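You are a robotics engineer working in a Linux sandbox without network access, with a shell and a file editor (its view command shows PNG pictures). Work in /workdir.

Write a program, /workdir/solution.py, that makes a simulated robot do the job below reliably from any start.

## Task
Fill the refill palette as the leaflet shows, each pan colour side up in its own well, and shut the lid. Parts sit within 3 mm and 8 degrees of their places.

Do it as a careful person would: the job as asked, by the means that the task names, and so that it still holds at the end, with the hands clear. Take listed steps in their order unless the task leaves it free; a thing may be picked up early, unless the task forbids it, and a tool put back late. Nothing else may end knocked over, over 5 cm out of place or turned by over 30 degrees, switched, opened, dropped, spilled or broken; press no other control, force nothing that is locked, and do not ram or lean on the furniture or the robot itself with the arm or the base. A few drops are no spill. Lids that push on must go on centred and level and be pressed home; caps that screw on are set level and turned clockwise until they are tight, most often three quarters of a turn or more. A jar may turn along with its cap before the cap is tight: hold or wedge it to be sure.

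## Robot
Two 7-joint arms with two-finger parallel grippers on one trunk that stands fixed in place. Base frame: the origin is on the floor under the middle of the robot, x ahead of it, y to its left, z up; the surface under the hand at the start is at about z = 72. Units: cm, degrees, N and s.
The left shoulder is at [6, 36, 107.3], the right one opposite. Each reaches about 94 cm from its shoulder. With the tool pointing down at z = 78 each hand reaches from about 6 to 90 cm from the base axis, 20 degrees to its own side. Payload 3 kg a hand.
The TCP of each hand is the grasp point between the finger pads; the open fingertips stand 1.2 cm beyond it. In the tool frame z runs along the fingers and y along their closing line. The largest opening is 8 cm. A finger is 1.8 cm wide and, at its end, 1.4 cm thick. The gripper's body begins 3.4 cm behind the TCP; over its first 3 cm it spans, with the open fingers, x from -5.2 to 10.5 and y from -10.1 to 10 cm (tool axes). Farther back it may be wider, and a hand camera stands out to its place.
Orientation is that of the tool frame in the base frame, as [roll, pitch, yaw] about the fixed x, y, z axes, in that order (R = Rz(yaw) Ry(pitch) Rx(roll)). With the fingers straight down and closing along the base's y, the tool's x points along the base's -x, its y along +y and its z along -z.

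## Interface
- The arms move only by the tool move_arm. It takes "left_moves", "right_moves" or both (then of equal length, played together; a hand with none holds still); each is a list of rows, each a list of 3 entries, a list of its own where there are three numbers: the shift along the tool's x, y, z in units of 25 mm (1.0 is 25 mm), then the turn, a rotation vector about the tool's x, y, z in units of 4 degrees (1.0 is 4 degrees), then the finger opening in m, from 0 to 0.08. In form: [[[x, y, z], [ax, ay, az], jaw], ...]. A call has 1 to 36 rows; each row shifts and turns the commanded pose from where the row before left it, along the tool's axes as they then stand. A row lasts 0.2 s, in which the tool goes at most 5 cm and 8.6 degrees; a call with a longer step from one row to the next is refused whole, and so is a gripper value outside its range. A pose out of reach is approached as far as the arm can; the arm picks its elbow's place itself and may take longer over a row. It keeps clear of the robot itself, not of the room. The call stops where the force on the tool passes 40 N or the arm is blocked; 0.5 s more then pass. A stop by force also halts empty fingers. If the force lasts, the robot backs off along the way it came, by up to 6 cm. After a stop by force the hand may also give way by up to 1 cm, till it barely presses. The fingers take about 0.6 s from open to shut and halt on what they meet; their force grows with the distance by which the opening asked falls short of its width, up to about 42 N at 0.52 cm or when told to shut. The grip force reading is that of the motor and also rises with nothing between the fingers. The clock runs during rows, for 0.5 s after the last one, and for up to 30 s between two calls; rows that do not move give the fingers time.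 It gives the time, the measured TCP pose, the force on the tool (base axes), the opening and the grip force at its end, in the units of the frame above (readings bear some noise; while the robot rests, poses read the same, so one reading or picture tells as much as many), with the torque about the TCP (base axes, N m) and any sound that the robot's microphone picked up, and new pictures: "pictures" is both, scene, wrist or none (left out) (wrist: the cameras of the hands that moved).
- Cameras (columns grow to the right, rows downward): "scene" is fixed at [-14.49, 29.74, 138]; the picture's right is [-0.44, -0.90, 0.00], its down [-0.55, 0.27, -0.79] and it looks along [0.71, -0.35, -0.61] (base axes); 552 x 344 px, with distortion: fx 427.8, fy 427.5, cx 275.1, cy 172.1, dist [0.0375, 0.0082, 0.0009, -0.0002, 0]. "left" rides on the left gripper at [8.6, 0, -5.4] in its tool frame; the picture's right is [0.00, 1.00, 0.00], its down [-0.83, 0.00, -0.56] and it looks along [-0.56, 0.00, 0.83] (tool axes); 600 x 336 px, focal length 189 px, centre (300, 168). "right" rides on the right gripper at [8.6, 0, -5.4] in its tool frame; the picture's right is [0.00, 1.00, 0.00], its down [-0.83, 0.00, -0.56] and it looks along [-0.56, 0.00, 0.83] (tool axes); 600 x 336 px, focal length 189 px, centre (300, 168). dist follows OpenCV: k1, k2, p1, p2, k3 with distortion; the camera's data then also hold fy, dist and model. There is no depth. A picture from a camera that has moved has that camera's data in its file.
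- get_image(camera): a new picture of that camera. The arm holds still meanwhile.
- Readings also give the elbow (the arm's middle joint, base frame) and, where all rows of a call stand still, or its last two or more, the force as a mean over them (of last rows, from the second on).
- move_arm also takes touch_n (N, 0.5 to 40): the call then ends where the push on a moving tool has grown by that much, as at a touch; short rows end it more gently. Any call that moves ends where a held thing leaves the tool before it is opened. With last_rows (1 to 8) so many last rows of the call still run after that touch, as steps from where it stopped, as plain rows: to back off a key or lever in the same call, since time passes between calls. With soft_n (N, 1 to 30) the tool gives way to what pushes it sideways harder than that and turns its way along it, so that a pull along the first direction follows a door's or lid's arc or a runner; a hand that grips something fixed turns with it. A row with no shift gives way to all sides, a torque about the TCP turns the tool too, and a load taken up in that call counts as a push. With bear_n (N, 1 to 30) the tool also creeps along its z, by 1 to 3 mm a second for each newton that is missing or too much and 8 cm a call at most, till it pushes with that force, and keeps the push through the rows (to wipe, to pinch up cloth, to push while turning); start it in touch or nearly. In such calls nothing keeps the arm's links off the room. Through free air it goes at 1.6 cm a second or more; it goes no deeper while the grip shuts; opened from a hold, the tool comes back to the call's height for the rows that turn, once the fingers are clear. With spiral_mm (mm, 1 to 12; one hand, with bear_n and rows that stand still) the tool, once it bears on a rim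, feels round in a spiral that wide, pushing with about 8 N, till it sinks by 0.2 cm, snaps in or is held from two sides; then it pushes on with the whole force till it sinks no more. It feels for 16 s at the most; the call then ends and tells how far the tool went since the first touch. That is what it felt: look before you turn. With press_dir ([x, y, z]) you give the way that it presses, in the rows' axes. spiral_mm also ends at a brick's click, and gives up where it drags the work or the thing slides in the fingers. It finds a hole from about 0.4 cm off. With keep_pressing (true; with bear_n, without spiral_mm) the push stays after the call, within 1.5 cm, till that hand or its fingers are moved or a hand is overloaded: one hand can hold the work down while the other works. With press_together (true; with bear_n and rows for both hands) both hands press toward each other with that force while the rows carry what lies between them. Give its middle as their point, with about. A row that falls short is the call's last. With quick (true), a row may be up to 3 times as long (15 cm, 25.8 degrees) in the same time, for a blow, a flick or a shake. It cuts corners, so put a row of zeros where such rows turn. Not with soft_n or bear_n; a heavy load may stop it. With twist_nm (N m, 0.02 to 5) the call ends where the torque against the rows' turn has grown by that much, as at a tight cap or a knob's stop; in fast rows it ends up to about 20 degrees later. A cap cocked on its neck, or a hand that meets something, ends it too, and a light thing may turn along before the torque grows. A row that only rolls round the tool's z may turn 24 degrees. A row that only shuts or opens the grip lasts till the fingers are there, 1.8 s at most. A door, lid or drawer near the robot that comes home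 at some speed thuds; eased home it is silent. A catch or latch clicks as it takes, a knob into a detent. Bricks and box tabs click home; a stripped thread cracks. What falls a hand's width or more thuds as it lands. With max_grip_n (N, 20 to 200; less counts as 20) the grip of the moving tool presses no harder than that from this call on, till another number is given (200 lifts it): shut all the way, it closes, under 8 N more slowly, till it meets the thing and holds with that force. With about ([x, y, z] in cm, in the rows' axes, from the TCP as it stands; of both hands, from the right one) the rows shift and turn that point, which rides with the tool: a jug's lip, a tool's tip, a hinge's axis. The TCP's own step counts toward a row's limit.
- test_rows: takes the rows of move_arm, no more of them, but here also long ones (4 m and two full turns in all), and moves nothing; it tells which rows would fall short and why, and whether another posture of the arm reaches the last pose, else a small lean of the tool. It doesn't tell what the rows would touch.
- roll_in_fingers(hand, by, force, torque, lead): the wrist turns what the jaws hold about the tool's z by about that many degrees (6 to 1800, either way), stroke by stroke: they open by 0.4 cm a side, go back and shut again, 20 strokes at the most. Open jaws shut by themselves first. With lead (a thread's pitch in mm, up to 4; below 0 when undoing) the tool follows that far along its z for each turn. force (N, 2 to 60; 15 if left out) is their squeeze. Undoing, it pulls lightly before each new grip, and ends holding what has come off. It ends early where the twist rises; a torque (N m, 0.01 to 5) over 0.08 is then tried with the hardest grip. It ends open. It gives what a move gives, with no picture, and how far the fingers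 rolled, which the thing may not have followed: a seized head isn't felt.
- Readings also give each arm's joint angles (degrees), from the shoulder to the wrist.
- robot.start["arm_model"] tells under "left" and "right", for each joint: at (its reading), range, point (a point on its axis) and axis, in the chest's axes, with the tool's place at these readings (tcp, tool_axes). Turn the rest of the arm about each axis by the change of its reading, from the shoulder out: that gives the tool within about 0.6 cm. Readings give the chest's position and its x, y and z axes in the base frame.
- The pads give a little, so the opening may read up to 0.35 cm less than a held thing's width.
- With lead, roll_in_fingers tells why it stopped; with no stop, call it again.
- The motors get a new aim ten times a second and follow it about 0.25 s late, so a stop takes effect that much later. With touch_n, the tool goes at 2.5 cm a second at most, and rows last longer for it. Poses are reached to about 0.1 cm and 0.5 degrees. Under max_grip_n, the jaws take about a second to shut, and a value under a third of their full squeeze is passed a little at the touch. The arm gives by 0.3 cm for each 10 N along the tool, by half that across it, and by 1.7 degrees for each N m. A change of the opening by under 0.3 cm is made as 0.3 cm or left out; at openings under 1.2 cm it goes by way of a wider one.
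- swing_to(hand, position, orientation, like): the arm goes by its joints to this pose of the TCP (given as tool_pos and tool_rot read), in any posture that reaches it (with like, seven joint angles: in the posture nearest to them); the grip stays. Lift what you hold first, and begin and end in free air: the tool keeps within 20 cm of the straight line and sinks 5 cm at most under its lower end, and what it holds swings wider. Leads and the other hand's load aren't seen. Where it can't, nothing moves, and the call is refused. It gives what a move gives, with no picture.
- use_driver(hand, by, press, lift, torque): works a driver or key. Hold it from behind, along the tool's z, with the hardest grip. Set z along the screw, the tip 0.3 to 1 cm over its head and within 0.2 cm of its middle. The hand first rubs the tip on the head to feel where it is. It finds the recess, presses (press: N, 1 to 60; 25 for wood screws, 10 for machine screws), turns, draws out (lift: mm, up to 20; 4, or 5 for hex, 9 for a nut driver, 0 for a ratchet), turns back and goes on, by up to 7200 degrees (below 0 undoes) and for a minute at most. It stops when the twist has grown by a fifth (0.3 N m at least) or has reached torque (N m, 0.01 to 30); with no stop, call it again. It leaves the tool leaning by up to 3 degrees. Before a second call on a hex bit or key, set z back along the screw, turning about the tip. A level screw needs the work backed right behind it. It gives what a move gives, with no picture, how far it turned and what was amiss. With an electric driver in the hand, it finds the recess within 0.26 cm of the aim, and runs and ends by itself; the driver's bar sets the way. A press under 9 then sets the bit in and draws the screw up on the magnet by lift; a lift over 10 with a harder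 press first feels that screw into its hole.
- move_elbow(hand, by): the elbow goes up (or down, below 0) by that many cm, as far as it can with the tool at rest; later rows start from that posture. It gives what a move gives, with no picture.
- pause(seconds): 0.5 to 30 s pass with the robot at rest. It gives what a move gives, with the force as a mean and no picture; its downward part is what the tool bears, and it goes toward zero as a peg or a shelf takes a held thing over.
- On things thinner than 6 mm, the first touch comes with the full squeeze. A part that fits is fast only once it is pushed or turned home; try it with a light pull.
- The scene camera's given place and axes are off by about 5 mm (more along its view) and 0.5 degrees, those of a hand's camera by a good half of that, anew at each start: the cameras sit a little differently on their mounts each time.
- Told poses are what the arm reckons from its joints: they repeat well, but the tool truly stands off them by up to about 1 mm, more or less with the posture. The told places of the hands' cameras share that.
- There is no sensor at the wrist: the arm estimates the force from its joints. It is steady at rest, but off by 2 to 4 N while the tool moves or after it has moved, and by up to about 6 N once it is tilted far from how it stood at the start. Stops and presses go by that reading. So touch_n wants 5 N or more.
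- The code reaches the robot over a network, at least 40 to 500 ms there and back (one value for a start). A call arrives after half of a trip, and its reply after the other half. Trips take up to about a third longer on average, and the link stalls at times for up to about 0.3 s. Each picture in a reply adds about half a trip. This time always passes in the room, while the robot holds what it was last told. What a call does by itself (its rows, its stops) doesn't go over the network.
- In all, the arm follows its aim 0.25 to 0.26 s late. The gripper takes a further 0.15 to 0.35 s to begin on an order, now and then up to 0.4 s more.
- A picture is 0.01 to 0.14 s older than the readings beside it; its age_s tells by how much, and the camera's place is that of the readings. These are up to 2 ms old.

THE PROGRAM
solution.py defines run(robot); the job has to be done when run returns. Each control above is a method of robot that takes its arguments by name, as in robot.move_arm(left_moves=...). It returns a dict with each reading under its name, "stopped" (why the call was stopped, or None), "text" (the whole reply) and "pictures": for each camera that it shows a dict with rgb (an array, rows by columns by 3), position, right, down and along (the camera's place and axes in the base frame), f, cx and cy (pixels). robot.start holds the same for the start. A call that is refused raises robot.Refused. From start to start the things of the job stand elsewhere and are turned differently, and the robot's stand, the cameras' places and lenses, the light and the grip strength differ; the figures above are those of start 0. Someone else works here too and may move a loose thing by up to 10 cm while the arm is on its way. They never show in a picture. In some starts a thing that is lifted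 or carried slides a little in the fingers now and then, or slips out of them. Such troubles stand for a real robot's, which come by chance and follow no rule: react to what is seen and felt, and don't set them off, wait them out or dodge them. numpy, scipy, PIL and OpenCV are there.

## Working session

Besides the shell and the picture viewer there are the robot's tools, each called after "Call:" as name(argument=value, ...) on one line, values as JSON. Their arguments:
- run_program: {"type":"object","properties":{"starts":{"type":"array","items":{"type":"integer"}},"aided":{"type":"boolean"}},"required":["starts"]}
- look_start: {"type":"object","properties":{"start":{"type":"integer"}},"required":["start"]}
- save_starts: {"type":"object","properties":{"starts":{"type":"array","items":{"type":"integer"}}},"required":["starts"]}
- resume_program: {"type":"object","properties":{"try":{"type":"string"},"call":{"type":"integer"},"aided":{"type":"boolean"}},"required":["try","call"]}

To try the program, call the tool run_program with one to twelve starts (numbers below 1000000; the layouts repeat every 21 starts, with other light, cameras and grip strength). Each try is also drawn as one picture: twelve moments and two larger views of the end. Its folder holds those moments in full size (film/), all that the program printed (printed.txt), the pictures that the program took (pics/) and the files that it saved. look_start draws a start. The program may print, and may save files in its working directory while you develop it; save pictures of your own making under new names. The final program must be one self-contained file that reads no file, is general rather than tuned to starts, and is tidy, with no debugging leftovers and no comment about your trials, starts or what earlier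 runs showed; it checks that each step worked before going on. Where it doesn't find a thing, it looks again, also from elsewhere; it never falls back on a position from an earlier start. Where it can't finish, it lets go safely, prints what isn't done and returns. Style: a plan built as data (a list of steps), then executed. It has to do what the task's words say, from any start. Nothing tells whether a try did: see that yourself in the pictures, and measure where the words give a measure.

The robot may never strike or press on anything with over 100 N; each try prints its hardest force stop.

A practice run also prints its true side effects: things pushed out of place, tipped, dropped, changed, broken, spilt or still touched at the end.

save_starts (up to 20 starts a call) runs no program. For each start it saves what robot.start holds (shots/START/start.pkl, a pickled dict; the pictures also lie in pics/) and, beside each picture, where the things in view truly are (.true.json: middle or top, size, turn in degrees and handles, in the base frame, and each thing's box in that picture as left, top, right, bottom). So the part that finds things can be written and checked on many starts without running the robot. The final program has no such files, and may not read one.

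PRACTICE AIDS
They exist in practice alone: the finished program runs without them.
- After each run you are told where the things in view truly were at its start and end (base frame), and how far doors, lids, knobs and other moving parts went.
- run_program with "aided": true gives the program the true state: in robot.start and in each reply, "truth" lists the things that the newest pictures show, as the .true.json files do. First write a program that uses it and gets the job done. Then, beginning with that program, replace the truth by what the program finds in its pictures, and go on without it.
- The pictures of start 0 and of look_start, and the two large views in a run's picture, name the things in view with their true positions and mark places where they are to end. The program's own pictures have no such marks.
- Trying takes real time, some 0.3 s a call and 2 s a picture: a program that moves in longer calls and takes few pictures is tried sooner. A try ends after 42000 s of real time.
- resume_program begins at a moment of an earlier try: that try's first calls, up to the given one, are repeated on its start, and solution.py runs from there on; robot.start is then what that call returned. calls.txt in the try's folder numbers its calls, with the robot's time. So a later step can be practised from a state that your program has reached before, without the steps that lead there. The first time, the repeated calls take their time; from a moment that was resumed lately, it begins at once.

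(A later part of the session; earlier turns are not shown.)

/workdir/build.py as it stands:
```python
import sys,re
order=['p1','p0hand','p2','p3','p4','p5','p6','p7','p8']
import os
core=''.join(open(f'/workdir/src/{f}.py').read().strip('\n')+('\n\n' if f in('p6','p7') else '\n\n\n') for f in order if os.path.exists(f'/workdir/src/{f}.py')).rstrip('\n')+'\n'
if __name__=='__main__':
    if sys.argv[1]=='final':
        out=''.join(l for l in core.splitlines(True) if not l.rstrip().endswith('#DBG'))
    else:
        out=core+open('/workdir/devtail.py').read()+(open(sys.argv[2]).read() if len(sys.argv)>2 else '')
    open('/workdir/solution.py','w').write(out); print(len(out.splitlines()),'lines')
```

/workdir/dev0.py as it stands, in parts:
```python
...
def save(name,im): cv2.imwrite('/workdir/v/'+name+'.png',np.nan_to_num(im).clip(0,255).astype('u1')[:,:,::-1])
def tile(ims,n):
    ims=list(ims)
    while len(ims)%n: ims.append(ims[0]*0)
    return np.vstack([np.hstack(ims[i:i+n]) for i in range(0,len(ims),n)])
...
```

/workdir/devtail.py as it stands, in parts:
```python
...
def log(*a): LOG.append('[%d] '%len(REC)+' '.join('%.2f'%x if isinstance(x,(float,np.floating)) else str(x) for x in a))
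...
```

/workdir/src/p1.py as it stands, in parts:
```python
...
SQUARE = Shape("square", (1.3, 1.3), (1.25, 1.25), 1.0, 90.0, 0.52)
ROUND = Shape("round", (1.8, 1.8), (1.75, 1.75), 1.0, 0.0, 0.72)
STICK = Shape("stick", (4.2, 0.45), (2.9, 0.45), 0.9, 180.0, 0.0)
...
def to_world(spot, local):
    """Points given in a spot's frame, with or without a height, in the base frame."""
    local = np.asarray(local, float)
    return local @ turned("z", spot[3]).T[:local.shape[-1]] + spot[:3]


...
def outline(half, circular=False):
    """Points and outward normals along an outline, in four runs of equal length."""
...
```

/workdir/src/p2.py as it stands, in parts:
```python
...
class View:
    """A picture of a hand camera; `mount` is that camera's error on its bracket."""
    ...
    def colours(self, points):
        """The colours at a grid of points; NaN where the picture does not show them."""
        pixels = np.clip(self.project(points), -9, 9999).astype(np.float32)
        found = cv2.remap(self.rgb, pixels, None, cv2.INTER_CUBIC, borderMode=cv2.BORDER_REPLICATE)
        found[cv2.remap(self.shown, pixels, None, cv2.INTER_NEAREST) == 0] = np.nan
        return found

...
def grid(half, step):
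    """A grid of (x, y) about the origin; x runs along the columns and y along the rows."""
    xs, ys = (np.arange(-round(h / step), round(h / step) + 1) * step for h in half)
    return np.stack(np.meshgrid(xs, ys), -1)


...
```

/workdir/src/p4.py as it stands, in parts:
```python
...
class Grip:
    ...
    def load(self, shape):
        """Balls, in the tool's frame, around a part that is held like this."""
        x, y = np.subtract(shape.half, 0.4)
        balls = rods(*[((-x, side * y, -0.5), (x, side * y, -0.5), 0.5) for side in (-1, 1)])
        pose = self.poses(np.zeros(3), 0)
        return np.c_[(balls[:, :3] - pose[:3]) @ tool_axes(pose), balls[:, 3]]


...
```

```bash
cd /workdir; ls runs/010_start18 runs/010_start18/pics | head -12; grep -n "STEP\|TROUBLE\|SEAT\|STAGE\|PUSH\|down \|sits\|real" runs/010_start18/log.txt | cut -c1-170 | head -120
```

```text
runs/010_start18:
calls.txt
film
film.png
log.txt
pics
printed.txt
rec.pkl
solution.py
states.pkl

runs/010_start18/pics:
1:[0] STEP raise the hands
8:[4] STEP find the palette and its parts
45:[29] STEP set the white pan into its well
46:[29] SEAT white pan left Grip(tilt=-8, shift=0.4, bite=0.42) [ 79.55   7.45  73.89 150.    -8.  ] [ 63.3  -13.86  74.54  86.74  -8.  ] 11.21
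54:[33] TROUBLE set the white pan into its well it was not where it had been
55:[33] SEAT white pan left Grip(tilt=-8, shift=0.4, bite=0.42) [ 79.4    7.45  73.89 150.    -8.  ] [ 63.3  -13.86  74.54  86.74  -8.  ] 11.08
63:[37] TROUBLE set the white pan into its well it was not where it had been
64:[37] SEAT white pan left Grip(tilt=-8, shift=0.4, bite=0.42) [ 79.55   7.45  73.89 150.    -8.  ] [ 63.3  -13.86  74.54  86.74  -8.  ] 11.21
72:[41] TROUBLE set the white pan into its well it was not where it had been
73:[41] SEAT white pan left Grip(tilt=-8, shift=0.4, bite=0.42) [ 79.4    7.45  73.89 150.    -8.  ] [ 63.3  -13.86  74.54  86.74  -8.  ] 11.08
81:[45] TROUBLE set the white pan into its well it was not where it had been
82:[45] SEAT white pan left Grip(tilt=-8, shift=0.4, bite=0.42) [ 79.4    7.45  73.89 150.    -8.  ] [ 63.3  -13.86  74.54  86.74  -8.  ] 11.08
90:[49] TROUBLE set the white pan into its well it was not where it had been
91:[49] SEAT white pan left Grip(tilt=-8, shift=0.4, bite=0.42) [ 79.4    7.45  73.89 150.    -8.  ] [ 63.3  -13.86  74.54  86.74  -8.  ] 11.08
99:[53] TROUBLE set the white pan into its well it was not where it had been
100:[53] SEAT white pan left Grip(tilt=-8, shift=0.4, bite=0.42) [ 79.55   7.45  73.89 150.    -8.  ] [ 63.3  -13.86  74.54  86.74  -8.  ] 11.21
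108:[57] TROUBLE set the white pan into its well it was not where it had been
109:[57] SEAT white pan left Grip(tilt=-8, shift=0.4, bite=0.42) [ 79.4    7.45  73.89 150.    -8.  ] [ 63.3  -13.86  74.54  86.74  -8.  ] 11.08
117:[61] TROUBLE set the white pan into its well it was not where it had been
118:[61] STEP set the yellow pan into its well
119:[61] SEAT yellow pan left Grip(tilt=-8, shift=0.4, bite=0.42) [ 82.59  15.31  73.89 140.    -8.  ] [ 59.2  -13.63  74.54  86.74  -8.  ] 9.62
137:[73] TROUBLE set the yellow pan into its well the palette is not where it was
144:[78] SEAT yellow pan left Grip(tilt=-8, shift=0.4, bite=0.42) [ 82.6   15.31  73.89 140.17  -8.  ] [ 66.14 -14.22  74.54  80.74  -8.  ] 9.72
152:[82] TROUBLE set the yellow pan into its well it was not where it had been
153:[82] SEAT yellow pan left Grip(tilt=-8, shift=0.4, bite=0.42) [ 82.75  15.31  73.89 140.    -8.  ] [ 66.14 -14.22  74.54  80.74  -8.  ] 9.74
172:[94] down [0.08 0.03 0.29 0.09 0.1 ] (0, 0)
178:[99] down [-0.03 -0.   -0.04  0.13 -0.2 ] (0.12, 0)
182:[102] sits yellow pan (array([ 0.05, -0.11,  0.  ]), -0.3742676219511907)
183:[102] STEP set the orange pan into its well
184:[102] SEAT orange pan left Grip(tilt=-8, shift=0.4, bite=0.42) [70.6  11.25 73.89 90.   -8.  ] [ 61.95 -13.37  74.54  79.31  -8.  ] 8.91
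206:[116] down [-0.02 -0.08  0.3  -0.18  0.  ] (0, 0)
211:[120] down [ 0.01 -0.09  0.36  0.12  0.  ] (0.12, 0)
216:[124] down [-0.04 -0.02 -0.16  0.15  0.  ] (-0.12, 0)
220:[127] sits orange pan (array([-0.05, -0.09,  0.  ]), 0.3415498913830959)
221:[127] STEP set the red pan into its well
222:[127] STAGE red pan right Grip(tilt=28, shift=0, bite=0.72) 0 [ 83.2   -1.15  73.76 380.    28.  ] [ 66.     4.    73.76 340.    28.  ] 22.10
249:[143] TROUBLE set the red pan into its well it was not where it had been
250:[143] STAGE red pan right Grip(tilt=28, shift=0, bite=0.72) 0 [ 83.2   -1.15  73.76 380.    28.  ] [ 66.     4.    73.76 340.    28.  ] 22.10
258:[147] TROUBLE set the red pan into its well it was not where it had been
259:[147] STAGE red pan right Grip(tilt=28, shift=0, bite=0.72) 0 [ 83.2   -1.15  73.76 380.    28.  ] [ 66.     4.    73.76 340.    28.  ] 22.10
267:[151] TROUBLE set the red pan into its well it was not where it had been
268:[151] STAGE red pan right Grip(tilt=28, shift=0, bite=0.72) 0 [ 83.2   -1.15  73.76 380.    28.  ] [ 66.     4.    73.76 340.    28.  ] 22.10
285:[163] SEAT red pan left Grip(tilt=-8, shift=0.4, bite=0.42) [66.09  4.44 73.89 70.   -8.  ] [ 57.93 -12.62  74.54  79.32  -8.  ] 13.49
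288:[164] TROUBLE set the red pan into its well the right hand was stopped: stopped in row 21 (right hand): the arm was blocked (forearm on something outside); the comman
289:[164] SEAT red pan left Grip(tilt=-8, shift=0.4, bite=0.42) [66.09  4.44 73.89 70.   -8.  ] [ 57.93 -12.62  74.54  79.32  -8.  ] 13.49
292:[165] TROUBLE set the red pan into its well the right hand was stopped: stopped in row 2 (right hand): the arm was blocked (forearm on something outside); the command
293:[165] SEAT red pan left Grip(tilt=-8, shift=0.4, bite=0.42) [66.09  4.44 73.89 70.   -8.  ] [ 57.93 -12.62  74.54  79.32  -8.  ] 13.49
296:[166] TROUBLE set the red pan into its well the right hand was stopped: stopped in row 2 (right hand): the arm was blocked (forearm on something outside); the command
297:[166] SEAT red pan left Grip(tilt=-8, shift=0.4, bite=0.42) [66.09  4.44 73.89 70.   -8.  ] [ 57.93 -12.62  74.54  79.32  -8.  ] 13.49
300:[167] TROUBLE set the red pan into its well the right hand was stopped: stopped in row 2 (right hand): the arm was blocked (forearm on something outside); the command
301:[167] SEAT red pan left Grip(tilt=-8, shift=0.4, bite=0.42) [66.09  4.44 73.89 70.   -8.  ] [ 57.93 -12.62  74.54  79.32  -8.  ] 13.49
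304:[168] TROUBLE set the red pan into its well the right hand was stopped: stopped in row 2 (right hand): the arm was blocked (forearm on something outside); the command
305:[168] STEP set the pink pan into its well
306:[168] SEAT pink pan left Grip(tilt=-8, shift=0.4, bite=0.42) [ 58.83  19.34  73.89 100.    -8.  ] [ 53.91 -11.86  74.54  79.32  -8.  ] 13.08
309:[169] TROUBLE set the pink pan into its well the right hand was stopped: stopped in row 2 (right hand): the arm was blocked; the commanded pose is now the measured on
310:[169] SEAT pink pan left Grip(tilt=-8, shift=0.4, bite=0.42) [ 58.83  19.34  73.89 100.    -8.  ] [ 53.91 -11.86  74.54  79.32  -8.  ] 13.08
313:[170] TROUBLE set the pink pan into its well the right hand was stopped: stopped in row 3 (right hand): the arm was blocked; the commanded pose is now the measured on
314:[170] SEAT pink pan left Grip(tilt=-8, shift=0.4, bite=0.42) [ 58.83  19.34  73.89 100.    -8.  ] [ 53.91 -11.86  74.54  79.32  -8.  ] 13.08
338:[185] down [ 0.08  0.04  0.28 -0.02 -0.  ] (0, 0)
343:[189] down [-0.    0.01 -0.01 -0.18 -0.  ] (0.12, 0)
347:[192] sits pink pan (array([ 0.03, -0.05,  0.  ]), -0.08584153077151768)
348:[192] STEP set the brown pan into its well
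349:[192] SEAT brown pan left Grip(tilt=-8, shift=0.4, bite=0.42) [ 62.58   9.44  73.89 100.    -8.  ] [ 49.91 -11.08  74.54  79.39  -8.  ] 10.37
357:[196] TROUBLE set the brown pan into its well it was not where it had been
358:[196] SEAT brown pan left Grip(tilt=-8, shift=0.4, bite=0.42) [ 62.58   9.44  73.89 100.    -8.  ] [ 49.91 -11.08  74.54  79.39  -8.  ] 10.37
366:[200] TROUBLE set the brown pan into its well it was not where it had been
367:[200] SEAT brown pan left Grip(tilt=-8, shift=0.4, bite=0.42) [ 62.58   9.44  73.89 100.    -8.  ] [ 49.91 -11.08  74.54  79.39  -8.  ] 10.37
375:[204] TROUBLE set the brown pan into its well it was not where it had been
376:[204] SEAT brown pan left Grip(tilt=-8, shift=0.4, bite=0.42) [ 62.51   9.43  73.89 110.    -8.  ] [ 49.91 -11.08  74.54  79.39  -8.  ] 10.54
384:[208] TROUBLE set the brown pan into its well it was not where it had been
385:[208] SEAT brown pan left Grip(tilt=-8, shift=0.4, bite=0.42) [ 62.58   9.44  73.89 100.    -8.  ] [ 49.91 -11.08  74.54  79.39  -8.  ] 10.37
392:[212] TROUBLE set the brown pan into its well it was not where it had been
393:[212] SEAT brown pan left Grip(tilt=-8, shift=0.4, bite=0.42) [ 62.58   9.59  73.89 100.    -8.  ] [ 49.91 -11.08  74.54  79.39  -8.  ] 10.37
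400:[216] TROUBLE set the brown pan into its well it was not where it had been
401:[216] SEAT brown pan left Grip(tilt=-8, shift=0.4, bite=0.42) [ 62.58   9.59  73.89 100.    -8.  ] [ 49.91 -11.08  74.54  79.39  -8.  ] 10.37
409:[220] TROUBLE set the brown pan into its well it was not where it had been
410:[220] SEAT brown pan left Grip(tilt=-8, shift=0.4, bite=0.42) [ 62.51   9.43  73.89 110.    -8.  ] [ 49.91 -11.08  74.54  79.39  -8.  ] 10.54
418:[224] TROUBLE set the brown pan into its well it was not where it had been
419:[224] STEP set the green pan into its well
420:[224] SEAT green pan left Grip(tilt=-8, shift=0.4, bite=0.42) [61.2  14.5  73.89 60.   -8.  ] [ 70.79 -10.92  74.54  79.39  -8.  ] 11.77
444:[240] down [-0.03  0.02  0.07  0.27  0.  ] (0, 0)
448:[243] sits green pan (array([-0.  , -0.04,  0.  ]), -0.3121873511610431)
449:[243] STEP set the teal pan into its well
450:[243] SEAT teal pan left Grip(tilt=0, shift=0, bite=0.42) [72.7   5.15 73.78 90.    0.  ] [ 66.68 -10.58  74.43  79.39   0.  ] 5.37
475:[260] down [ 0.01  0.03 -0.04 -0.05  0.  ] (0, 0)
479:[263] sits teal pan (array([-0.19, -0.07,  0.  ]), -0.1367257814293339)
480:[263] STEP set the blue pan into its well
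481:[263] SEAT blue pan right Grip(tilt=12, shift=0, bite=0.42) [ 75.4  -17.35  73.94 180.    12.  ] [ 62.69  -9.83  74.59 259.36  12.  ] 20.19
504:[277] down [ 0.04  0.03  0.36 -0.03  0.  ] (0, 0)
508:[280] down [-0.    0.01  0.02 -0.03  0.  ] (0.12, 0)
512:[283] sits blue pan False
513:[283] STEP set the purple pan into its well
514:[283] SEAT purple pan left Grip(tilt=0, shift=0, bite=0.42) [ 52.9   14.6   73.78 100.     0.  ] [58.87 -9.12 74.43 79.11  0.  ] 9.15
532:[294] TROUBLE set the purple pan into its well the part slipped out
535:[295] TROUBLE set the purple pan into its well the part slipped out
577:[325] TROUBLE set the purple pan into its well it was not to be seen
597:[339] TROUBLE set the purple pan into its well it was not to be seen
619:[354] TROUBLE set the purple pan into its well it was not to be seen
639:[368] TROUBLE set the purple pan into its well it was not to be seen
661:[383] TROUBLE set the purple pan into its well it was not to be seen
681:[397] TROUBLE set the purple pan into its well it was not to be seen
682:[397] STEP set the grey pan into its well
683:[397] STAGE grey pan left Grip(tilt=20, shift=0, bite=0.72) 0 [ 85.3    9.5   73.72 -10.    20.  ] [ 74.     4.    73.72 -10.    20.  ] 17.53
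700:[409] SEAT grey pan left Grip(tilt=0, shift=0, bite=0.42) [73.99  4.02 73.78 80.4   0.  ] [54.98 -8.56 74.43 79.5   0.  ] 4.82
721:[422] down [-0.03  0.02 -0.06 -0.03  0.  ] (0, 0)
725:[425] sits grey pan (array([ 0.  , -0.04,  0.  ]), 0.05721434379091761)
726:[425] STEP set the black pan into its well
727:[425] SEAT black pan left Grip(tilt=0, shift=0, bite=0.42) [67.3  16.4  73.78 60.    0.  ] [50.91 -7.59 74.43 79.23  0.  ] 5.12
755:[445] down [-0.01 -0.   -0.03  0.09  0.1 ] (0, 0)
759:[448] sits black pan (array([-0.15,  0.04,  0.  ]), 0.07382973974088713)
760:[448] STEP set the first applicator into its well
761:[448] SEAT first applicator right Grip(tilt=0, shift=0, bite=0.42) [ 25.    17.    73.68 295.     0.  ] [ 68.05  -3.32  74.33 349.22   0.  ] 9.72
786:[462] TROUBLE set the first applicator into its well the part slipped out
831:[494] TROUBLE set the first applicator into its well it was not to be seen
851:[508] TROUBLE set the first applicator into its well it was not to be seen
852:[508] SEAT first applicator left Grip(tilt=-8, shift=0.4, bite=0.42) [ 33.23   9.82  73.79 -45.    -8.  ] [ 68.77  -3.6   74.44 -11.    -8.  ] 8.19
875:[524] down [ 0.06 -0.51  1.08  0.04  0.5 ] (0, 0)
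883:[531] down [ 0.15 -0.04  1.06  0.27  0.5 ] (0.12, 0)
891:[538] down [ 0.07 -0.02  1.06  0.3  -0.1 ] (-0.12, 0)
899:[545] down [ 0.09 -0.01  1.05 -0.16  0.7 ] (0, 0.12)
```

View /workdir/runs/010_start18/film.png

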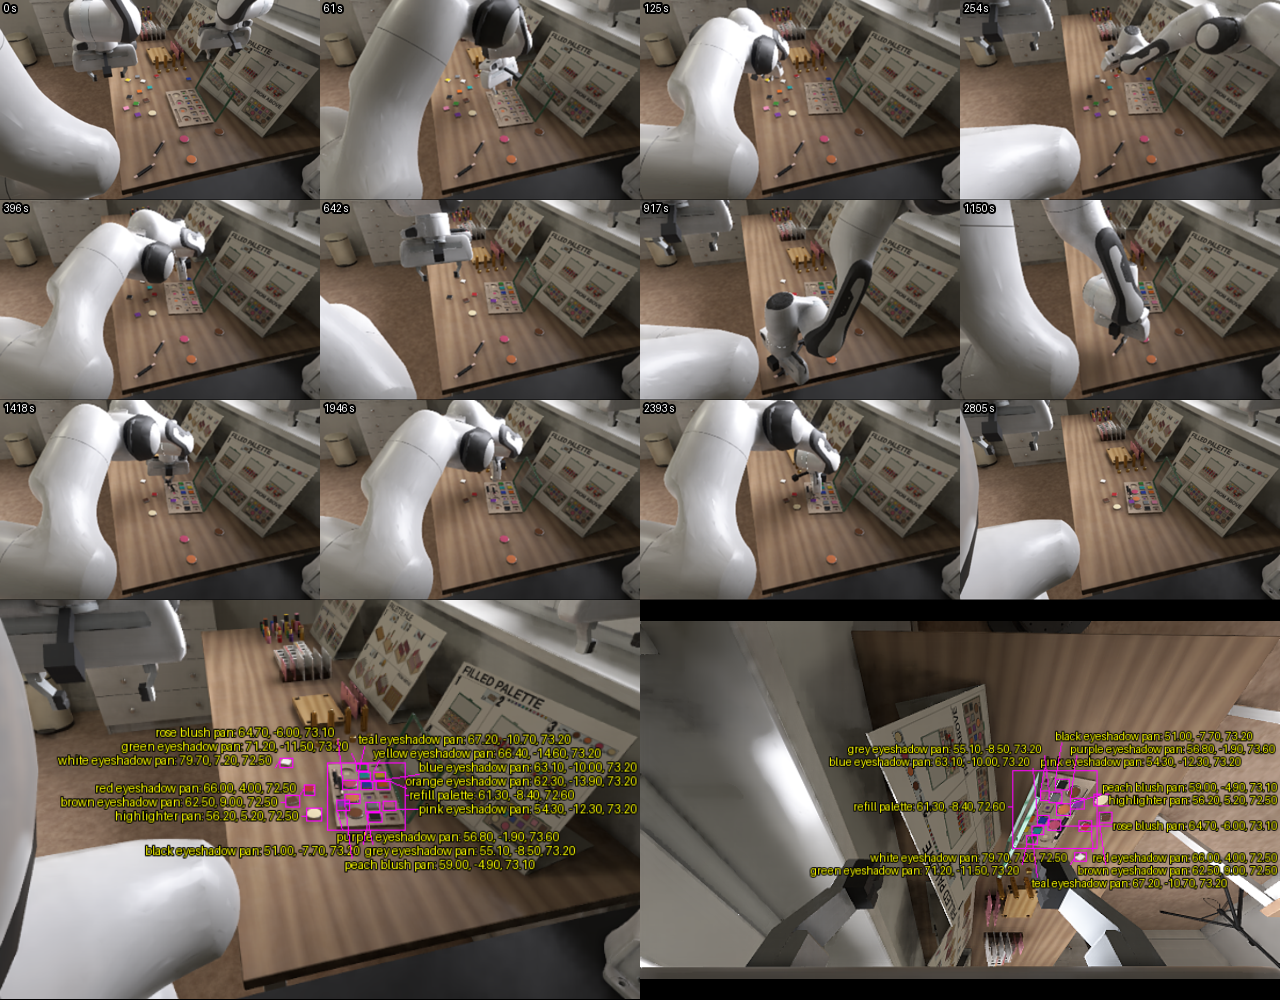

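```bash
cd /workdir && L=runs/010_start18/log.txt; sed -n '46,54p;119,182p' $L | sed -E 's/\[[-0-9., ]+\] sw/sw/; s/None t/t/' | cut -c1-200; ls runs/010_start18/pics | wc -l; du -sh runs/010_start18; tail -1 $L
```

```text
[29] SEAT white pan left Grip(tilt=-8, shift=0.4, bite=0.42) [ 79.55   7.45  73.89 150.    -8.  ] [ 63.3  -13.86  74.54  86.74  -8.  ] 11.21
[29] way [[79.6, 7.4, 77.6, 150.0, -8.0]]
[30] play left 13 [ 79.48   7.55  77.59 150.36  -8.2 ] err [-0.07  0.1  -0.    0.36 -0.2 ] 3.67 [-1.4, 0.3, -3.1] t 79.90 sw -12.67 twist -8.00 
[31] sight white pan (array([79.75,  7.25, 73.  , 60.  ]), 0.69, 0.05, array([225.42, 220.05, 217.66]))
[31] fit square [79.88  7.18 73.   57.47] [ 0.   -0.14] -2.53 0.08 0.04
[31] way [[79.9, 7.2, 85.7, 150.0, 0.0]]
[32] play left 4 [ 79.87   7.22  85.67 149.8   -0.1 ] err [-0.03 -0.03  0.01 -0.2  -0.1 ] 7.98 [-0.6, 0.4, -2.0] t 82.10 sw -14.10 twist -4.97 
[33] sight white pan (array([79.75,  7.25, 73.  , 60.  ]), 0.71, 0.06, array([236.71, 230.16, 225.96]))
[33] TROUBLE set the white pan into its well it was not where it had been
[61] SEAT yellow pan left Grip(tilt=-8, shift=0.4, bite=0.42) [ 82.59  15.31  73.89 140.    -8.  ] [ 59.2  -13.63  74.54  86.74  -8.  ] 9.62
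[61] way [[82.6, 15.3, 77.6, 140.0, -8.0]]
[62] play left 5 [ 82.66  15.28  77.6  140.13  -7.8 ] err [ 0.07 -0.03  0.01  0.13  0.2 ] 3.71 [-1.7, 0.4, -3.6] t 120.50 sw -10.69 twist -6.48 
[63] sight yellow pan (array([82.9 , 15.05, 73.  , 50.  ]), 0.6, 0.14, array([220.56, 194.99,  54.57]))
[63] fit square [82.79 15.02 73.   49.09] [-0.09  0.07] -0.91 1.00 -0.06
[64] play left 3 [ 82.51  15.31  74.95 139.1   -8.4 ] err [ 0.02  0.03  0.06  0.01 -0.4 ] 3.71 [0.2, 0.9, -0.4] t 122.60 sw -10.18 twist -6.39 
[65] play left 1 [ 82.46  15.28  74.77 139.06  -7.9 ] err [-0.03 -0.   -0.12 -0.03  0.1 ] 3.71 [-0.9, 1.1, -2.9] t 123.60 sw -9.67 twist -6.22 
[66] play left 1 [ 82.46  15.24  74.94 139.13  -7.8 ] err [-0.03 -0.04  0.05  0.04  0.2 ] 3.71 [-0.3, 0.3, -3.1] t 124.60 sw -9.88 twist -6.36 
[67] play left 4 [ 82.52  15.26  73.92 139.16  -8.  ] err [ 0.03 -0.02  0.03  0.07  0.  ] 3.71 [0.0, 1.4, -1.8] t 126.20 sw -10.00 twist -6.18 
[68] jaws 0.00 2.51 18.20 None [ 82.49  15.31  73.88 139.09  -8.2 ]
[69] jaws 0.00 2.51 18.10 None [ 82.5   15.31  73.88 139.09  -8.2 ]
[69] held [ -0.28  -0.03   0.93 -90.  ] [ 0.01  0.03 -0.01 -0.   -0.2 ]
[70] fit square [ 83.   15.   73.  138.9] [-0.17 -0.09] -0.18 0.00 0.06
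[71] play left 4 [ 82.47  15.28  77.57 139.01  -7.7 ] err [-0.02 -0.   -0.02 -0.08  0.3 ] 2.51 [0.2, 0.5, -3.0] t 132.10 sw -11.97 twist -7.26 
[71] way [[59.2, -13.6, 78.2, 86.7, -8.0]]
[72] play left 17 [ 59.21 -13.63  78.32  86.76  -8.4 ] err [ 0.01  0.    0.08  0.02 -0.4 ] 2.51 [-0.7, -0.4, -1.6] t 136.30 sw 0.46 twist -2.11 
[73] fit square [ 59.22 -14.08  77.44  86.71] [-0.04 -0.03] -0.05 0.33 -0.04
[73] palette again [ 60.84  -8.49  72.65 170.74] [ 7.5  0.   0.  -6. ] 0.76
[73] TROUBLE set the yellow pan into its well the palette is not where it was
[73] way [[82.6, 15.3, 77.6, 140.0, -8.0]]
[74] play left 17 [ 82.58  15.32  77.51 139.81  -7.8 ] err [-0.01  0.01 -0.08 -0.19  0.2 ] 2.51 [0.0, 0.3, -2.5] t 141.60 sw -10.84 twist -6.85 
[75] play left 3 [ 82.65  15.29  74.7  139.81  -7.9 ] err [ 0.06 -0.02  0.11 -0.19  0.1 ] 2.51 [0.4, -0.5, -0.5] t 143.00 sw -11.04 twist -6.56 
[76] play left 5 [ 82.6   15.32  73.87 140.17  -8.1 ] err [ 0.01  0.01  0.08  0.17 -0.1 ] 2.51 [-1.0, 0.7, 0.3] t 145.00 sw -10.56 twist -6.55 
[77] jaws 3.70 3.71 0.00 None [ 82.6   15.33  73.74 140.17  -8.1 ]
[78] play left 4 [ 82.58  15.32  77.5  140.17  -8.1 ] err [-0.02 -0.01  0.06  0.    0.  ] 3.71 [0.6, 0.3, -2.1] t 148.50 sw -10.67 twist -6.64 
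[78] SEAT yellow pan left Grip(tilt=-8, shift=0.4, bite=0.42) [ 82.6   15.31  73.89 140.17  -8.  ] [ 66.14 -14.22  74.54  80.74  -8.  ] 9.72
[78] way [[82.6, 15.3, 77.6, 140.2, -8.0]]
[79] play left 2 [ 82.55  15.33  77.58 140.14  -7.8 ] err [-0.05  0.02 -0.01 -0.03  0.2 ] 3.71 [1.6, -1.3, -0.6] t 149.80 sw -10.69 twist -6.71 
[80] sight yellow pan (array([82.91, 15.06, 73.  , 50.  ]), 0.56, 0.18, array([218.64, 192.47,  51.53]))
[80] fit square [82.99 14.94 73.   49.06] [-0.04 -0.13] -0.94 0.00 -0.06
[80] way [[81.4, 16.6, 90.2, 135.0, 0.0]]
[81] play left 5 [ 81.37  16.69  90.2  135.4   -0.2 ] err [-0.02  0.11  0.03  0.4  -0.2 ] 7.98 [0.5, -0.1, -1.8] t 152.30 sw -12.90 twist -5.62 
[82] sight yellow pan (array([83.06, 15.06, 73.  , 50.  ]), 0.54, 0.03, array([226.02, 201.98,  64.29]))
[82] TROUBLE set the yellow pan into its well it was not where it had been
[82] SEAT yellow pan left Grip(tilt=-8, shift=0.4, bite=0.42) [ 82.75  15.31  73.89 140.    -8.  ] [ 66.14 -14.22  74.54  80.74  -8.  ] 9.74
[82] way [[82.8, 15.3, 77.6, 140.0, -8.0]]
[83] play left 5 [ 82.72  15.16  77.54 139.89  -8.1 ] err [-0.03 -0.15 -0.05 -0.11 -0.1 ] 4.38 [-1.7, -0.3, -1.8] t 154.90 sw -10.56 twist -6.61 
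[84] sight yellow pan (array([83.06, 15.06, 73.  , 50.  ]), 0.57, 0.14, array([218.63, 192.27,  53.75]))
[84] fit square [83.   14.98 73.   49.82] [-0.1 -0. ] -0.18 0.83 -0.06
[85] play left 3 [ 82.68  15.3   74.86 139.89  -8.1 ] err [-0.01  0.06 -0.03  0.07 -0.1 ] 3.78 [-0.7, 0.0, -2.6] t 157.00 sw -10.50 twist -6.43 
[86] play left 4 [ 82.73  15.27  73.99 139.89  -8.2 ] err [ 0.04  0.03  0.1   0.07 -0.2 ] 3.78 [-0.7, 0.3, -0.9] t 158.60 sw -10.44 twist -6.29 
[87] jaws 0.00 2.51 17.80 None [ 82.71  15.24  73.94 139.54  -8.  ]
[88] jaws 0.00 2.51 17.80 None [ 82.71  15.24  73.94 139.54  -8.  ]
[88] held [ -0.25  -0.02   0.98 -89.72] [ 0.02  0.    0.05 -0.28 -0.  ]
[89] fit square [ 82.98  15.08  73.   139.62] [ 0.08 -0.05] 0.07 0.17 0.00
[90] play left 4 [ 82.73  15.31  77.53 139.97  -7.8 ] err [ 0.04  0.07 -0.06  0.15  0.2 ] 2.51 [0.4, 1.7, -3.2] t 164.40 sw -10.47 twist -6.25 
[90] way [[66.1, -14.2, 78.2, 80.7, -8.0]]
[91] play left 17 [ 66.07 -14.23  78.3   80.59  -7.9 ] err [-0.07 -0.01  0.06 -0.15  0.1 ] 2.51 [0.7, 0.2, -1.9] t 168.70 sw 1.85 twist -0.87 
[92] fit square [ 66.05 -14.5   77.36  81.13] [ 0.12 -0.03] 0.54 1.00 -0.05
[92] held now [-0.14  0.03  0.97  0.54] [ 0.12  0.03 -0.02  0.54]
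[92] palette [ 60.83  -8.27  72.67 169.31] [-0.01  0.22  0.02 -1.43] 13 15 True 0.33
[93] play left 4 [ 65.97 -14.26  75.4   78.94  -7.9 ] err [ 0.04 -0.   -0.01  0.17 -0.  ] 2.51 [0.1, 1.4, -1.1] t 170.80 sw 0.23 twist -1.72 
[94] play left 6 [ 66.01 -14.23  74.9   78.86  -7.8 ] err [0.08 0.03 0.54 0.09 0.1 ] 2.51 [0.8, 2.2, -3.1] stopped in row 6 (left hand): the force on the tool changed by as much as was asked; the comm
[94] down [0.08 0.03 0.29 0.09 0.1 ] (0, 0)
[95] play left 1 [ 65.95 -14.32  75.29  78.93  -7.8 ] err [-0.06 -0.09 -0.01  0.07  0.  ] 2.51 [0.6, 0.4, -2.9] t 173.80 sw 0.43 twist -1.72 
[96] play left 1 [ 65.91 -14.1   75.43  78.33  -7.9 ] err [-0.05  0.04  0.02 -0.44  0.  ] 2.51 [1.0, 0.7, -0.9] t 174.80 sw 0.34 twist -1.57 
[97] play left 1 [ 66.04 -14.11  75.41  78.86  -7.8 ] err [ 0.08  0.03 -0.    0.09  0.1 ] 2.51 [-1.6, 0.1, -0.3] t 175.70 sw 0.06 twist -1.53 
[98] play left 1 [ 65.95 -14.15  75.41  78.9   -8.2 ] err [-0.01 -0.01 -0.    0.13 -0.3 ] 2.51 [0.3, 1.6, -1.8] t 176.70 sw 0.56 twist -1.65 
[99] play left 6 [ 65.93 -14.14  74.57  78.9   -8.1 ] err [-0.03 -0.    0.21  0.13 -0.2 ] 2.51 [0.2, 0.2, -0.2] stopped in row 6 (left hand): the force on the tool changed by as much as was asked; the
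[99] down [-0.03 -0.   -0.04  0.13 -0.2 ] (0.12, 0)
[100] jaws 2.90 2.91 0.10 None [ 65.93 -14.14  74.56  78.9   -8.1 ]
[101] play left 4 [ 65.93 -14.16  78.22  78.9   -8.1 ] err [ 0.   -0.02 -0.04 -0.    0.  ] 2.91 [0.1, 0.9, -1.8] t 182.10 sw 0.71 twist -1.49 
[102] fit square [ 65.88 -14.41  73.65 168.93] [ 0.05 -0.11] -0.37 1.00 -0.04
[102] sits yellow pan (array([ 0.05, -0.11,  0.  ]), -0.3742676219511907)
606
97M	runs/010_start18
[1709] real 2895.31 cpu 412.51
```

```bash
cd /workdir && ls runs/010_start18/pics | sed -n '1,4p;20,26p'; cat >> dev0.py <<'E'
import re,functools
@functools.lru_cache(4)
def rec(run):
    st,calls=pickle.load(open(f'/workdir/runs/{run}/rec.pkl','rb'))
    files=sorted(f for f in glob.glob(f'/workdir/runs/{run}/pics/*.png') if not os.path.basename(f).startswith('000'))
    i=0
    for n,kw,o in calls:
        for c,p in (o.get('pictures') or {}).items(): p['file']=files[i]; i+=1
    S=pickle.load(open(f'/workdir/runs/{run}/states.pkl','rb'))
    return st,calls,S
def pic(run,call,spare=0.0,mount=None):
    """view taken by call number `call` as the log counts"""
    st,calls,S=rec(run); n,kw,o=calls[call-1]; cam=kw['camera']; p=dict(o['pictures'][cam]); p['rgb']=np.array(Image.open(p['file']).convert('RGB'))
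    prev=next(c[2] for c in calls[call-1::-1] if cam+'_width' in c[2])
    if mount is None:
        later=[k for k in S if k>=call]; mount=S[min(later) if later else max(S)][1]['mounts'][cam=='right']
    v=View(p,prev[cam+'_width']+spare,mount); v.cam=cam; v.reading=prev; return v
def rect(v,spot,half=2.4,step=0.02,mask=False):
    w=copy.copy(v)
    if not mask: w.shown=np.ones_like(v.shown)
    return np.nan_to_num(w.colours(to_world(np.asarray(spot,float),grid(np.broadcast_to(half,2),step)))).clip(0,255)[::-1].copy()
def mark(im,half,circ=False,step=0.02,col=(0,255,0)):
    for p in outline(half,circ)[0][::2]: cv2.circle(im,(int(round(im.shape[1]//2+p[0]/step)),int(round(im.shape[0]//2-p[1]/step))),1,col,-1)
    return im
def fits(run):
    out=[]
    for l in open(f'/workdir/runs/{run}/log.txt'):
        m=re.match(r'\[(\d+)\] fit (\w+) \[(.*?)\] \[(.*?)\] (\S+) (\S+) (\S+)',l)
        if m: out.append((int(m[1]),{'square':SQUARE,'round':ROUND,'stick':STICK}[m[2]],np.array(m[3].split(),float),float(m[6]),float(m[7])))
    return out
E
python - <<'E'
from dev0 import *
R='010_start18'; F=fits(R); ims=[]
for c,s,spot,q,g in F:
    if c in (31,63,70,73,80,84,89,92,102,194,145,283,226,230,238,243,427,441) or (c>1400 and s is ROUND and len(ims)<24):
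        im=mark(rect(pic(R,c),spot),s.face,s is ROUND); cv2.putText(im,'%d q%.1f g%.2f'%(c,q,g),(3,14),0,.5,(255,255,255),1); ims.append(im)
save('a',tile(ims[:24],6))
E
```

```text
000_left.json
000_left.png
000_right.json
000_right.png
025_left.png
028_left.json
028_left.png
030_left.json
030_left.png
033_left.json
033_left.png
```

View /workdir/v/a.png

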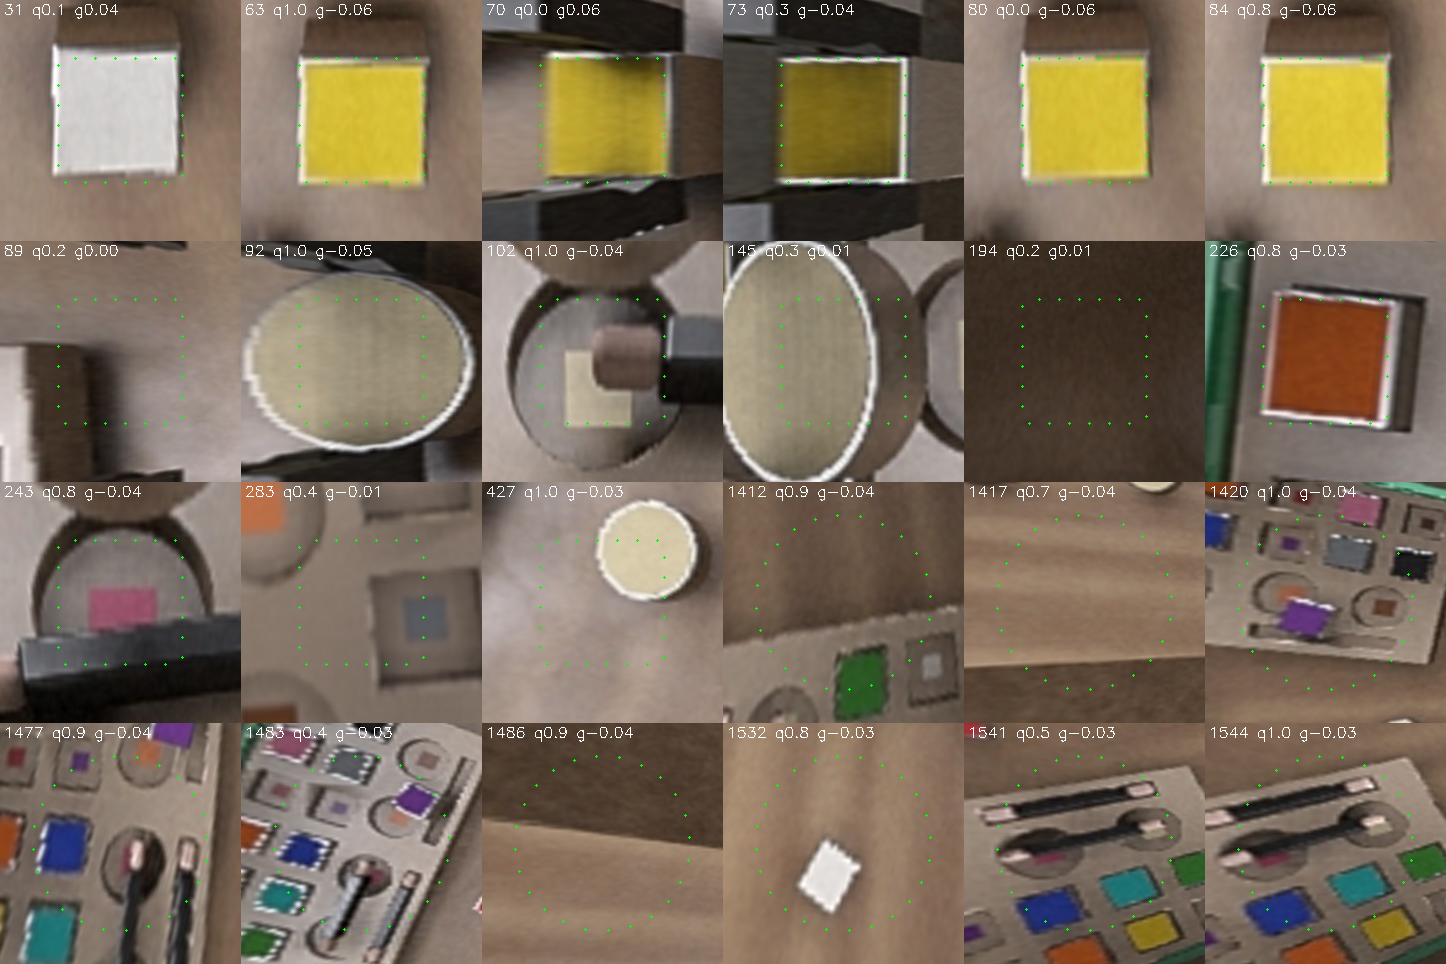

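```bash
cd /workdir && python - <<'E'
p=open('dev0.py').read()
p=p.replace("""if not os.path.basename(f).startswith('000'))""","""if not os.path.basename(f).startswith('000')); files.sort(key=lambda f:int(os.path.basename(f).split('_')[0]))""")
open('dev0.py','w').write(p)
E
cat > lg <<'E'
#!/bin/bash
# lg RUN FROM TO [pattern] : log lines by call number, trimmed
awk -v a=$2 -v b=$3 '{n=substr($1,2)+0; if(n>=a&&n<=b)print}' /workdir/runs/$1/log.txt | grep -E "${4:-.}" | sed -E 's/\[[-0-9., ]+\] sw/sw/; s/None t/t/; s/ +/ /g; s/\[ /[/g; s/ \]/]/g; s/stopped in row ([0-9]+) \([a-z ]+\): the force on the tool changed[^;]*;[^t]*the commanded pose is now the measured one/TOUCH\1/; s/; the commanded pose is now the measured one//; s/array//g; s/Grip\(tilt=(-?[0-9]+), shift=([0-9.]+), bite=([0-9.]+)\)/G\1,\2/' | cut -c1-${W:-190}
E
chmod +x lg; ./lg 010_start18 284 295; ./lg 010_start18 448 462; ./lg 010_start18 510 524
```

```text
[284] play right 21 [33.8 -34.89 113.94 179.6 0.1] err [-0.2 0.11 -0.06 -0.4 0.1] 8.00 [-0.1, 0.8, -0.1] t 479.10 sw -3.26 twist -1.98 
[284] way [[52.9, 14.6, 77.5, 100.0, 0.0]]
[285] play left 16 [52.91 14.6 77.43 99.9 0.3] err [0.01 0. -0.05 -0.1 0.3] 3.80 [0.7, -1.0, -2.5] t 483.10 sw -5.41 twist -10.62 
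[286] sight purple pan (([53.05, 14.75, 73. , 0.]), 0.49, 0.12, ([101.58, 53.05, 125.69]))
[286] fit square [52.97 14.58 73. 7.67] [-0.08 -0.17] 7.67 1.00 -0.04
[287] play left 4 [52.98 14.58 74.87 98. 0.] err [0.01 -0. 0.09 0.33 0.] 3.80 [-1.1, 0.5, -1.8] t 485.30 sw -4.94 twist -11.01 
[288] play left 1 [52.96 14.57 74.76 97.5 0.] err [-0.01 -0.01 -0.02 -0.17 0.] 3.80 [-1.4, 0.9, -1.6] t 486.30 sw -4.61 twist -10.93 
[289] play left 4 [52.96 14.52 73.75 97.5 -0.2] err [-0.01 -0.06 -0.03 -0.17 -0.2] 3.80 [-0.1, 0.4, -3.9] t 487.90 sw -4.54 twist -11.46 
[290] jaws 0.00 2.51 20.40 None [52.96 14.53 73.77 97.5 -0.2]
[291] jaws 0.00 2.51 19.40 None [52.96 14.53 73.77 97.5 -0.2]
[291] held [0.05 0.01 0.77 -89.83] [-0.01 -0.05 -0.01 -0.17 -0.2]
[292] fit square [52.97 14.61 73. 98.09] [0.03 -0.01] 0.59 0.83 -0.03
[292] held now [0.08 0.01 0.77 0.59] [0.03 0.01 -0. 0.59]
[293] play left 4 [52.95 14.7 77.56 97.6 0.] err [-0.02 0.12 0.08 -0.07 0.] 2.51 [0.5, -1.2, -4.0] t 493.80 sw -4.72 twist -9.61 
[293] way [[58.9, -9.1, 78.1, 79.1, 0.0]]
[294] play left 11 [58.53 -7.6 77.99 80.4 0.1] err [-0.34 1.52 -0.14 1.29 0.1] 1.92 [0.5, 0.9, -2.2] stopped in row 10 (left hand): the held thing left the tool t 496.40 sw -5.20 twist -4.68
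[294] TROUBLE set the purple pan into its well the part slipped out
[294] way [[52.9, 14.6, 77.5, 100.0, 0.0]]
[295] play left 10 [52.85 14.64 77.5 100.1 0.2] err [-0.05 0.04 0.02 0.1 0.2] 0.00 [0.0, -0.8, -2.3] t 499.20 sw -5.36 twist -10.57 
[295] TROUBLE set the purple pan into its well the part slipped out
[295] way [[52.9, 14.6, 85.7, 105.0, 0.0]]
[448] fit square [51.03 -7.65 73.65 169.3] [-0.15 0.04] 0.07 0.92 -0.03
[448] sits black pan (([-0.15, 0.04, 0.]), 0.07382973974088713)
[448] STEP set the first applicator into its well
[448] SEAT first applicator right G0,0 [25. 17. 73.68 295. 0.] [68.05 -3.32 74.33 349.22 0.] 9.72
[448] way [[34.0, 35.0, 114.0, 180.0, 0.0]]
[449] play left 20 [34.04 35.13 113.76 179.7 -0.2] err [0.04 0.13 -0.24 -0.3 -0.2] 8.00 [1.0, -0.5, -1.2] t 904.20 sw 33.61 twist 21.05 
swivel 33.61
swivel now 19.15 [0.05 0.1 -0.19 -0.4 -0.1] None 905.60
[450] way [[28.3, -2.4, 94.0, 251.9, 0.0], [25.0, 17.0, 77.4, 295.0, 0.0]]
[451] play right 24 [24.9 16.98 77.3 295.1 -0.] err [-0.1 -0.02 -0.08 0.1 -0.] 1.99 [2.6, -0.5, -1.6] t 911.40 sw 13.70 twist 19.82 
[452] sight first applicator (([24.85, 16.7 , 72.9 , 115.]), 0.62, 0.09, ([52.07, 50.97, 52.96]))
[452] fit stick [24.84 16.82 72.9 115.1] [0.12 -0.04] 0.10 1.00 0.01
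[453] play right 3 [24.85 16.82 74.7 295. 0.] err [0.01 -0. 0.02 -0.1 0.] 1.99 [1.0, 0.0, -0.2] t 913.50 sw 13.10 twist 21.51 
[454] play right 4 [24.86 16.79 73.64 295. 0.] err [0.02 -0.03 -0.04 -0.1 0.] 1.99 [0.8, -0.9, 0.2] t 915.20 sw 13.03 twist 22.02 
[455] jaws 0.00 0.91 18.80 None [24.86 16.8 73.65 295. 0.]
[456] jaws 0.00 0.91 19.10 None [24.86 16.8 73.65 295. 0.]
[456] held [-0.03 0.02 0.75 -179.9] [0.02 -0.02 -0.03 -0.1 0.]
[457] fit stick [24.85 16.78 72.9 295.51] [0.04 -0.02] 0.51 0.92 0.01
[457] held now [0.01 0.02 0.75 0.51] [0.04 0.02 -0. 0.51]
[458] play right 4 [24.9 16.87 77.42 295. 0.1] err [0.06 0.05 0.04 -0.1 0.1] 0.91 [0.0, -0.5, -0.8] t 921.10 sw 13.76 twist 19.76 
[458] way [[68.0, -3.3, 78.0, 349.2, 0.0]]
[459] play right 21 [68.12 -3.24 78.07 349.3 0.3] err [0.07 0.08 0.04 0.08 0.3] 0.91 [0.7, 0.3, 0.4] t 926.10 sw 24.32 twist 18.26 
swivel 24.32
swivel now 10.84 [0.01 0.21 0.08 0.08 0.1] None 927.60
[461] fit stick [68.02 -3.14 77.36 349.44] [-0.04 -0.01] -0.37 0.67 0.00
[461] held now [-0.03 0.04 0.75 0.14] [-0.04 0.01 -0. -0.37]
[461] palette [61.33 -8.41 72.68 169.19] [0.14 -0.09 0.03 -0.03] 3 5 False 0.20
[462] play right 4 [68.2 -3.35 75.83 349.2 0.1] err [-0.03 0.03 0.7 0.15 -0.] 0.00 [1.2, -0.9, -1.3] stopped in row 4 (right hand): the held thing left the tool t 929.50 sw 11.03 twist 9.08 
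[462] TROUBLE set the first applicator into its well the part slipped out
[510] sight first applicator (([33.1 , 9.95, 72.9 , 140.]), 0.61, 0.07, ([52.49, 51.51, 52.01]))
[510] fit stick [32.87 9.94 72.9 138.65] [0.17 0.16] -1.35 1.00 0.01
[511] play left 4 [33.24 9.66 74.82 -41.3 -7.9] err [0.07 -0.02 0.03 0.05 0.1] 1.99 [1.1, -0.2, -2.2] t 1071.80 sw 5.08 twist 14.43 
[512] play left 4 [33.13 9.71 73.75 -41.3 -7.8] err [-0.04 0.03 -0.04 0.05 0.2] 1.99 [-0.3, 0.2, -1.7] t 1073.40 sw 4.91 twist 15.52 
[513] jaws 0.00 0.90 20.10 None [33.13 9.72 73.76 -41.3 -7.8]
[514] jaws 0.00 0.90 20.60 None [33.13 9.72 73.76 -41.3 -7.8]
[514] held [-0.22 0.01 0.9 179.95] [-0.04 0.04 -0.03 0.05 0.2]
[515] fit stick [32.88 9.86 72.9 -39.25] [0.06 -0.06] 2.05 0.58 0.05
[515] held now [-0.16 0.06 0.89 2.05] [0.06 0.06 -0.01 2.05]
[516] play left 4 [33.21 9.62 77.57 -41.37 -8.1] err [0.04 -0.06 0.08 -0.02 -0.1] 0.90 [0.1, -0.4, -2.3] t 1079.30 sw 5.34 twist 11.61 
[516] way [[68.8, -3.6, 78.1, -11.0, -8.0]]
[517] play left 16 [68.69 -3.69 78.07 -11.03 -8.1] err [-0.08 -0.09 -0.07 -0.03 -0.1] 0.90 [0.6, 0.2, -2.6] t 1083.30 sw 8.94 twist 3.53 
[518] fit stick [68.4 -3.63 77.21 -10.85] [-0.01 0.06] -1.87 0.00 0.01
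[518] palette [61.36 -8.38 72.64 169.23] [-0.14 0.12 -0.01 0.23] 5 6 False 0.22
[519] play left 4 [68.76 -3.28 75.79 -12.93 -7.6] err [0.25 0.1 0.59 -0.1 0.5] 0.90 [-1.6, 5.6, 8.7] t 1085.40 sw 8.86 twist 3.75 
[520] play left 1 [68.8 -3.14 75.72 -12.59 -7.8] err [0.29 0.24 0.52 0.24 0.3] 0.91 [1.6, 9.2, 14.9] t 1086.40 sw 9.10 twist 3.86 
[521] play left 1 [68.8 -3.21 75.71 -12.81 -7.9] err [0.29 0.17 0.51 0.01 0.2] 0.92 [6.1, 12.5, 22.5] t 1087.40 sw 8.95 twist 3.81 
[522] play left 1 [68.51 -3.87 75.43 -12.98 -7.4] err [-0. -0.49 0.23 -0.16 0.7] 0.94 [3.9, 5.7, 25.9] t 1088.90 sw 9.85 twist 3.93 
[523] play left 1 [68.51 -3.88 75.44 -12.85 -7.6] err [-0. -0.5 0.24 -0.02 0.5] 0.94 [5.4, -2.3, 27.4] t 1089.90 sw 9.63 twist 3.80 
[524] play left 8 [68.57 -3.89 75.48 -12.79 -7.6] err [0.06 -0.51 1.33 0.04 0.5] 0.94 [-1.1, 0.5, 0.7] stopped in row 4 (left hand): the force on the tool changed by as much as was asked; th
[524] down [0.06 -0.51 1.08 0.04 0.5] (0, 0)
```

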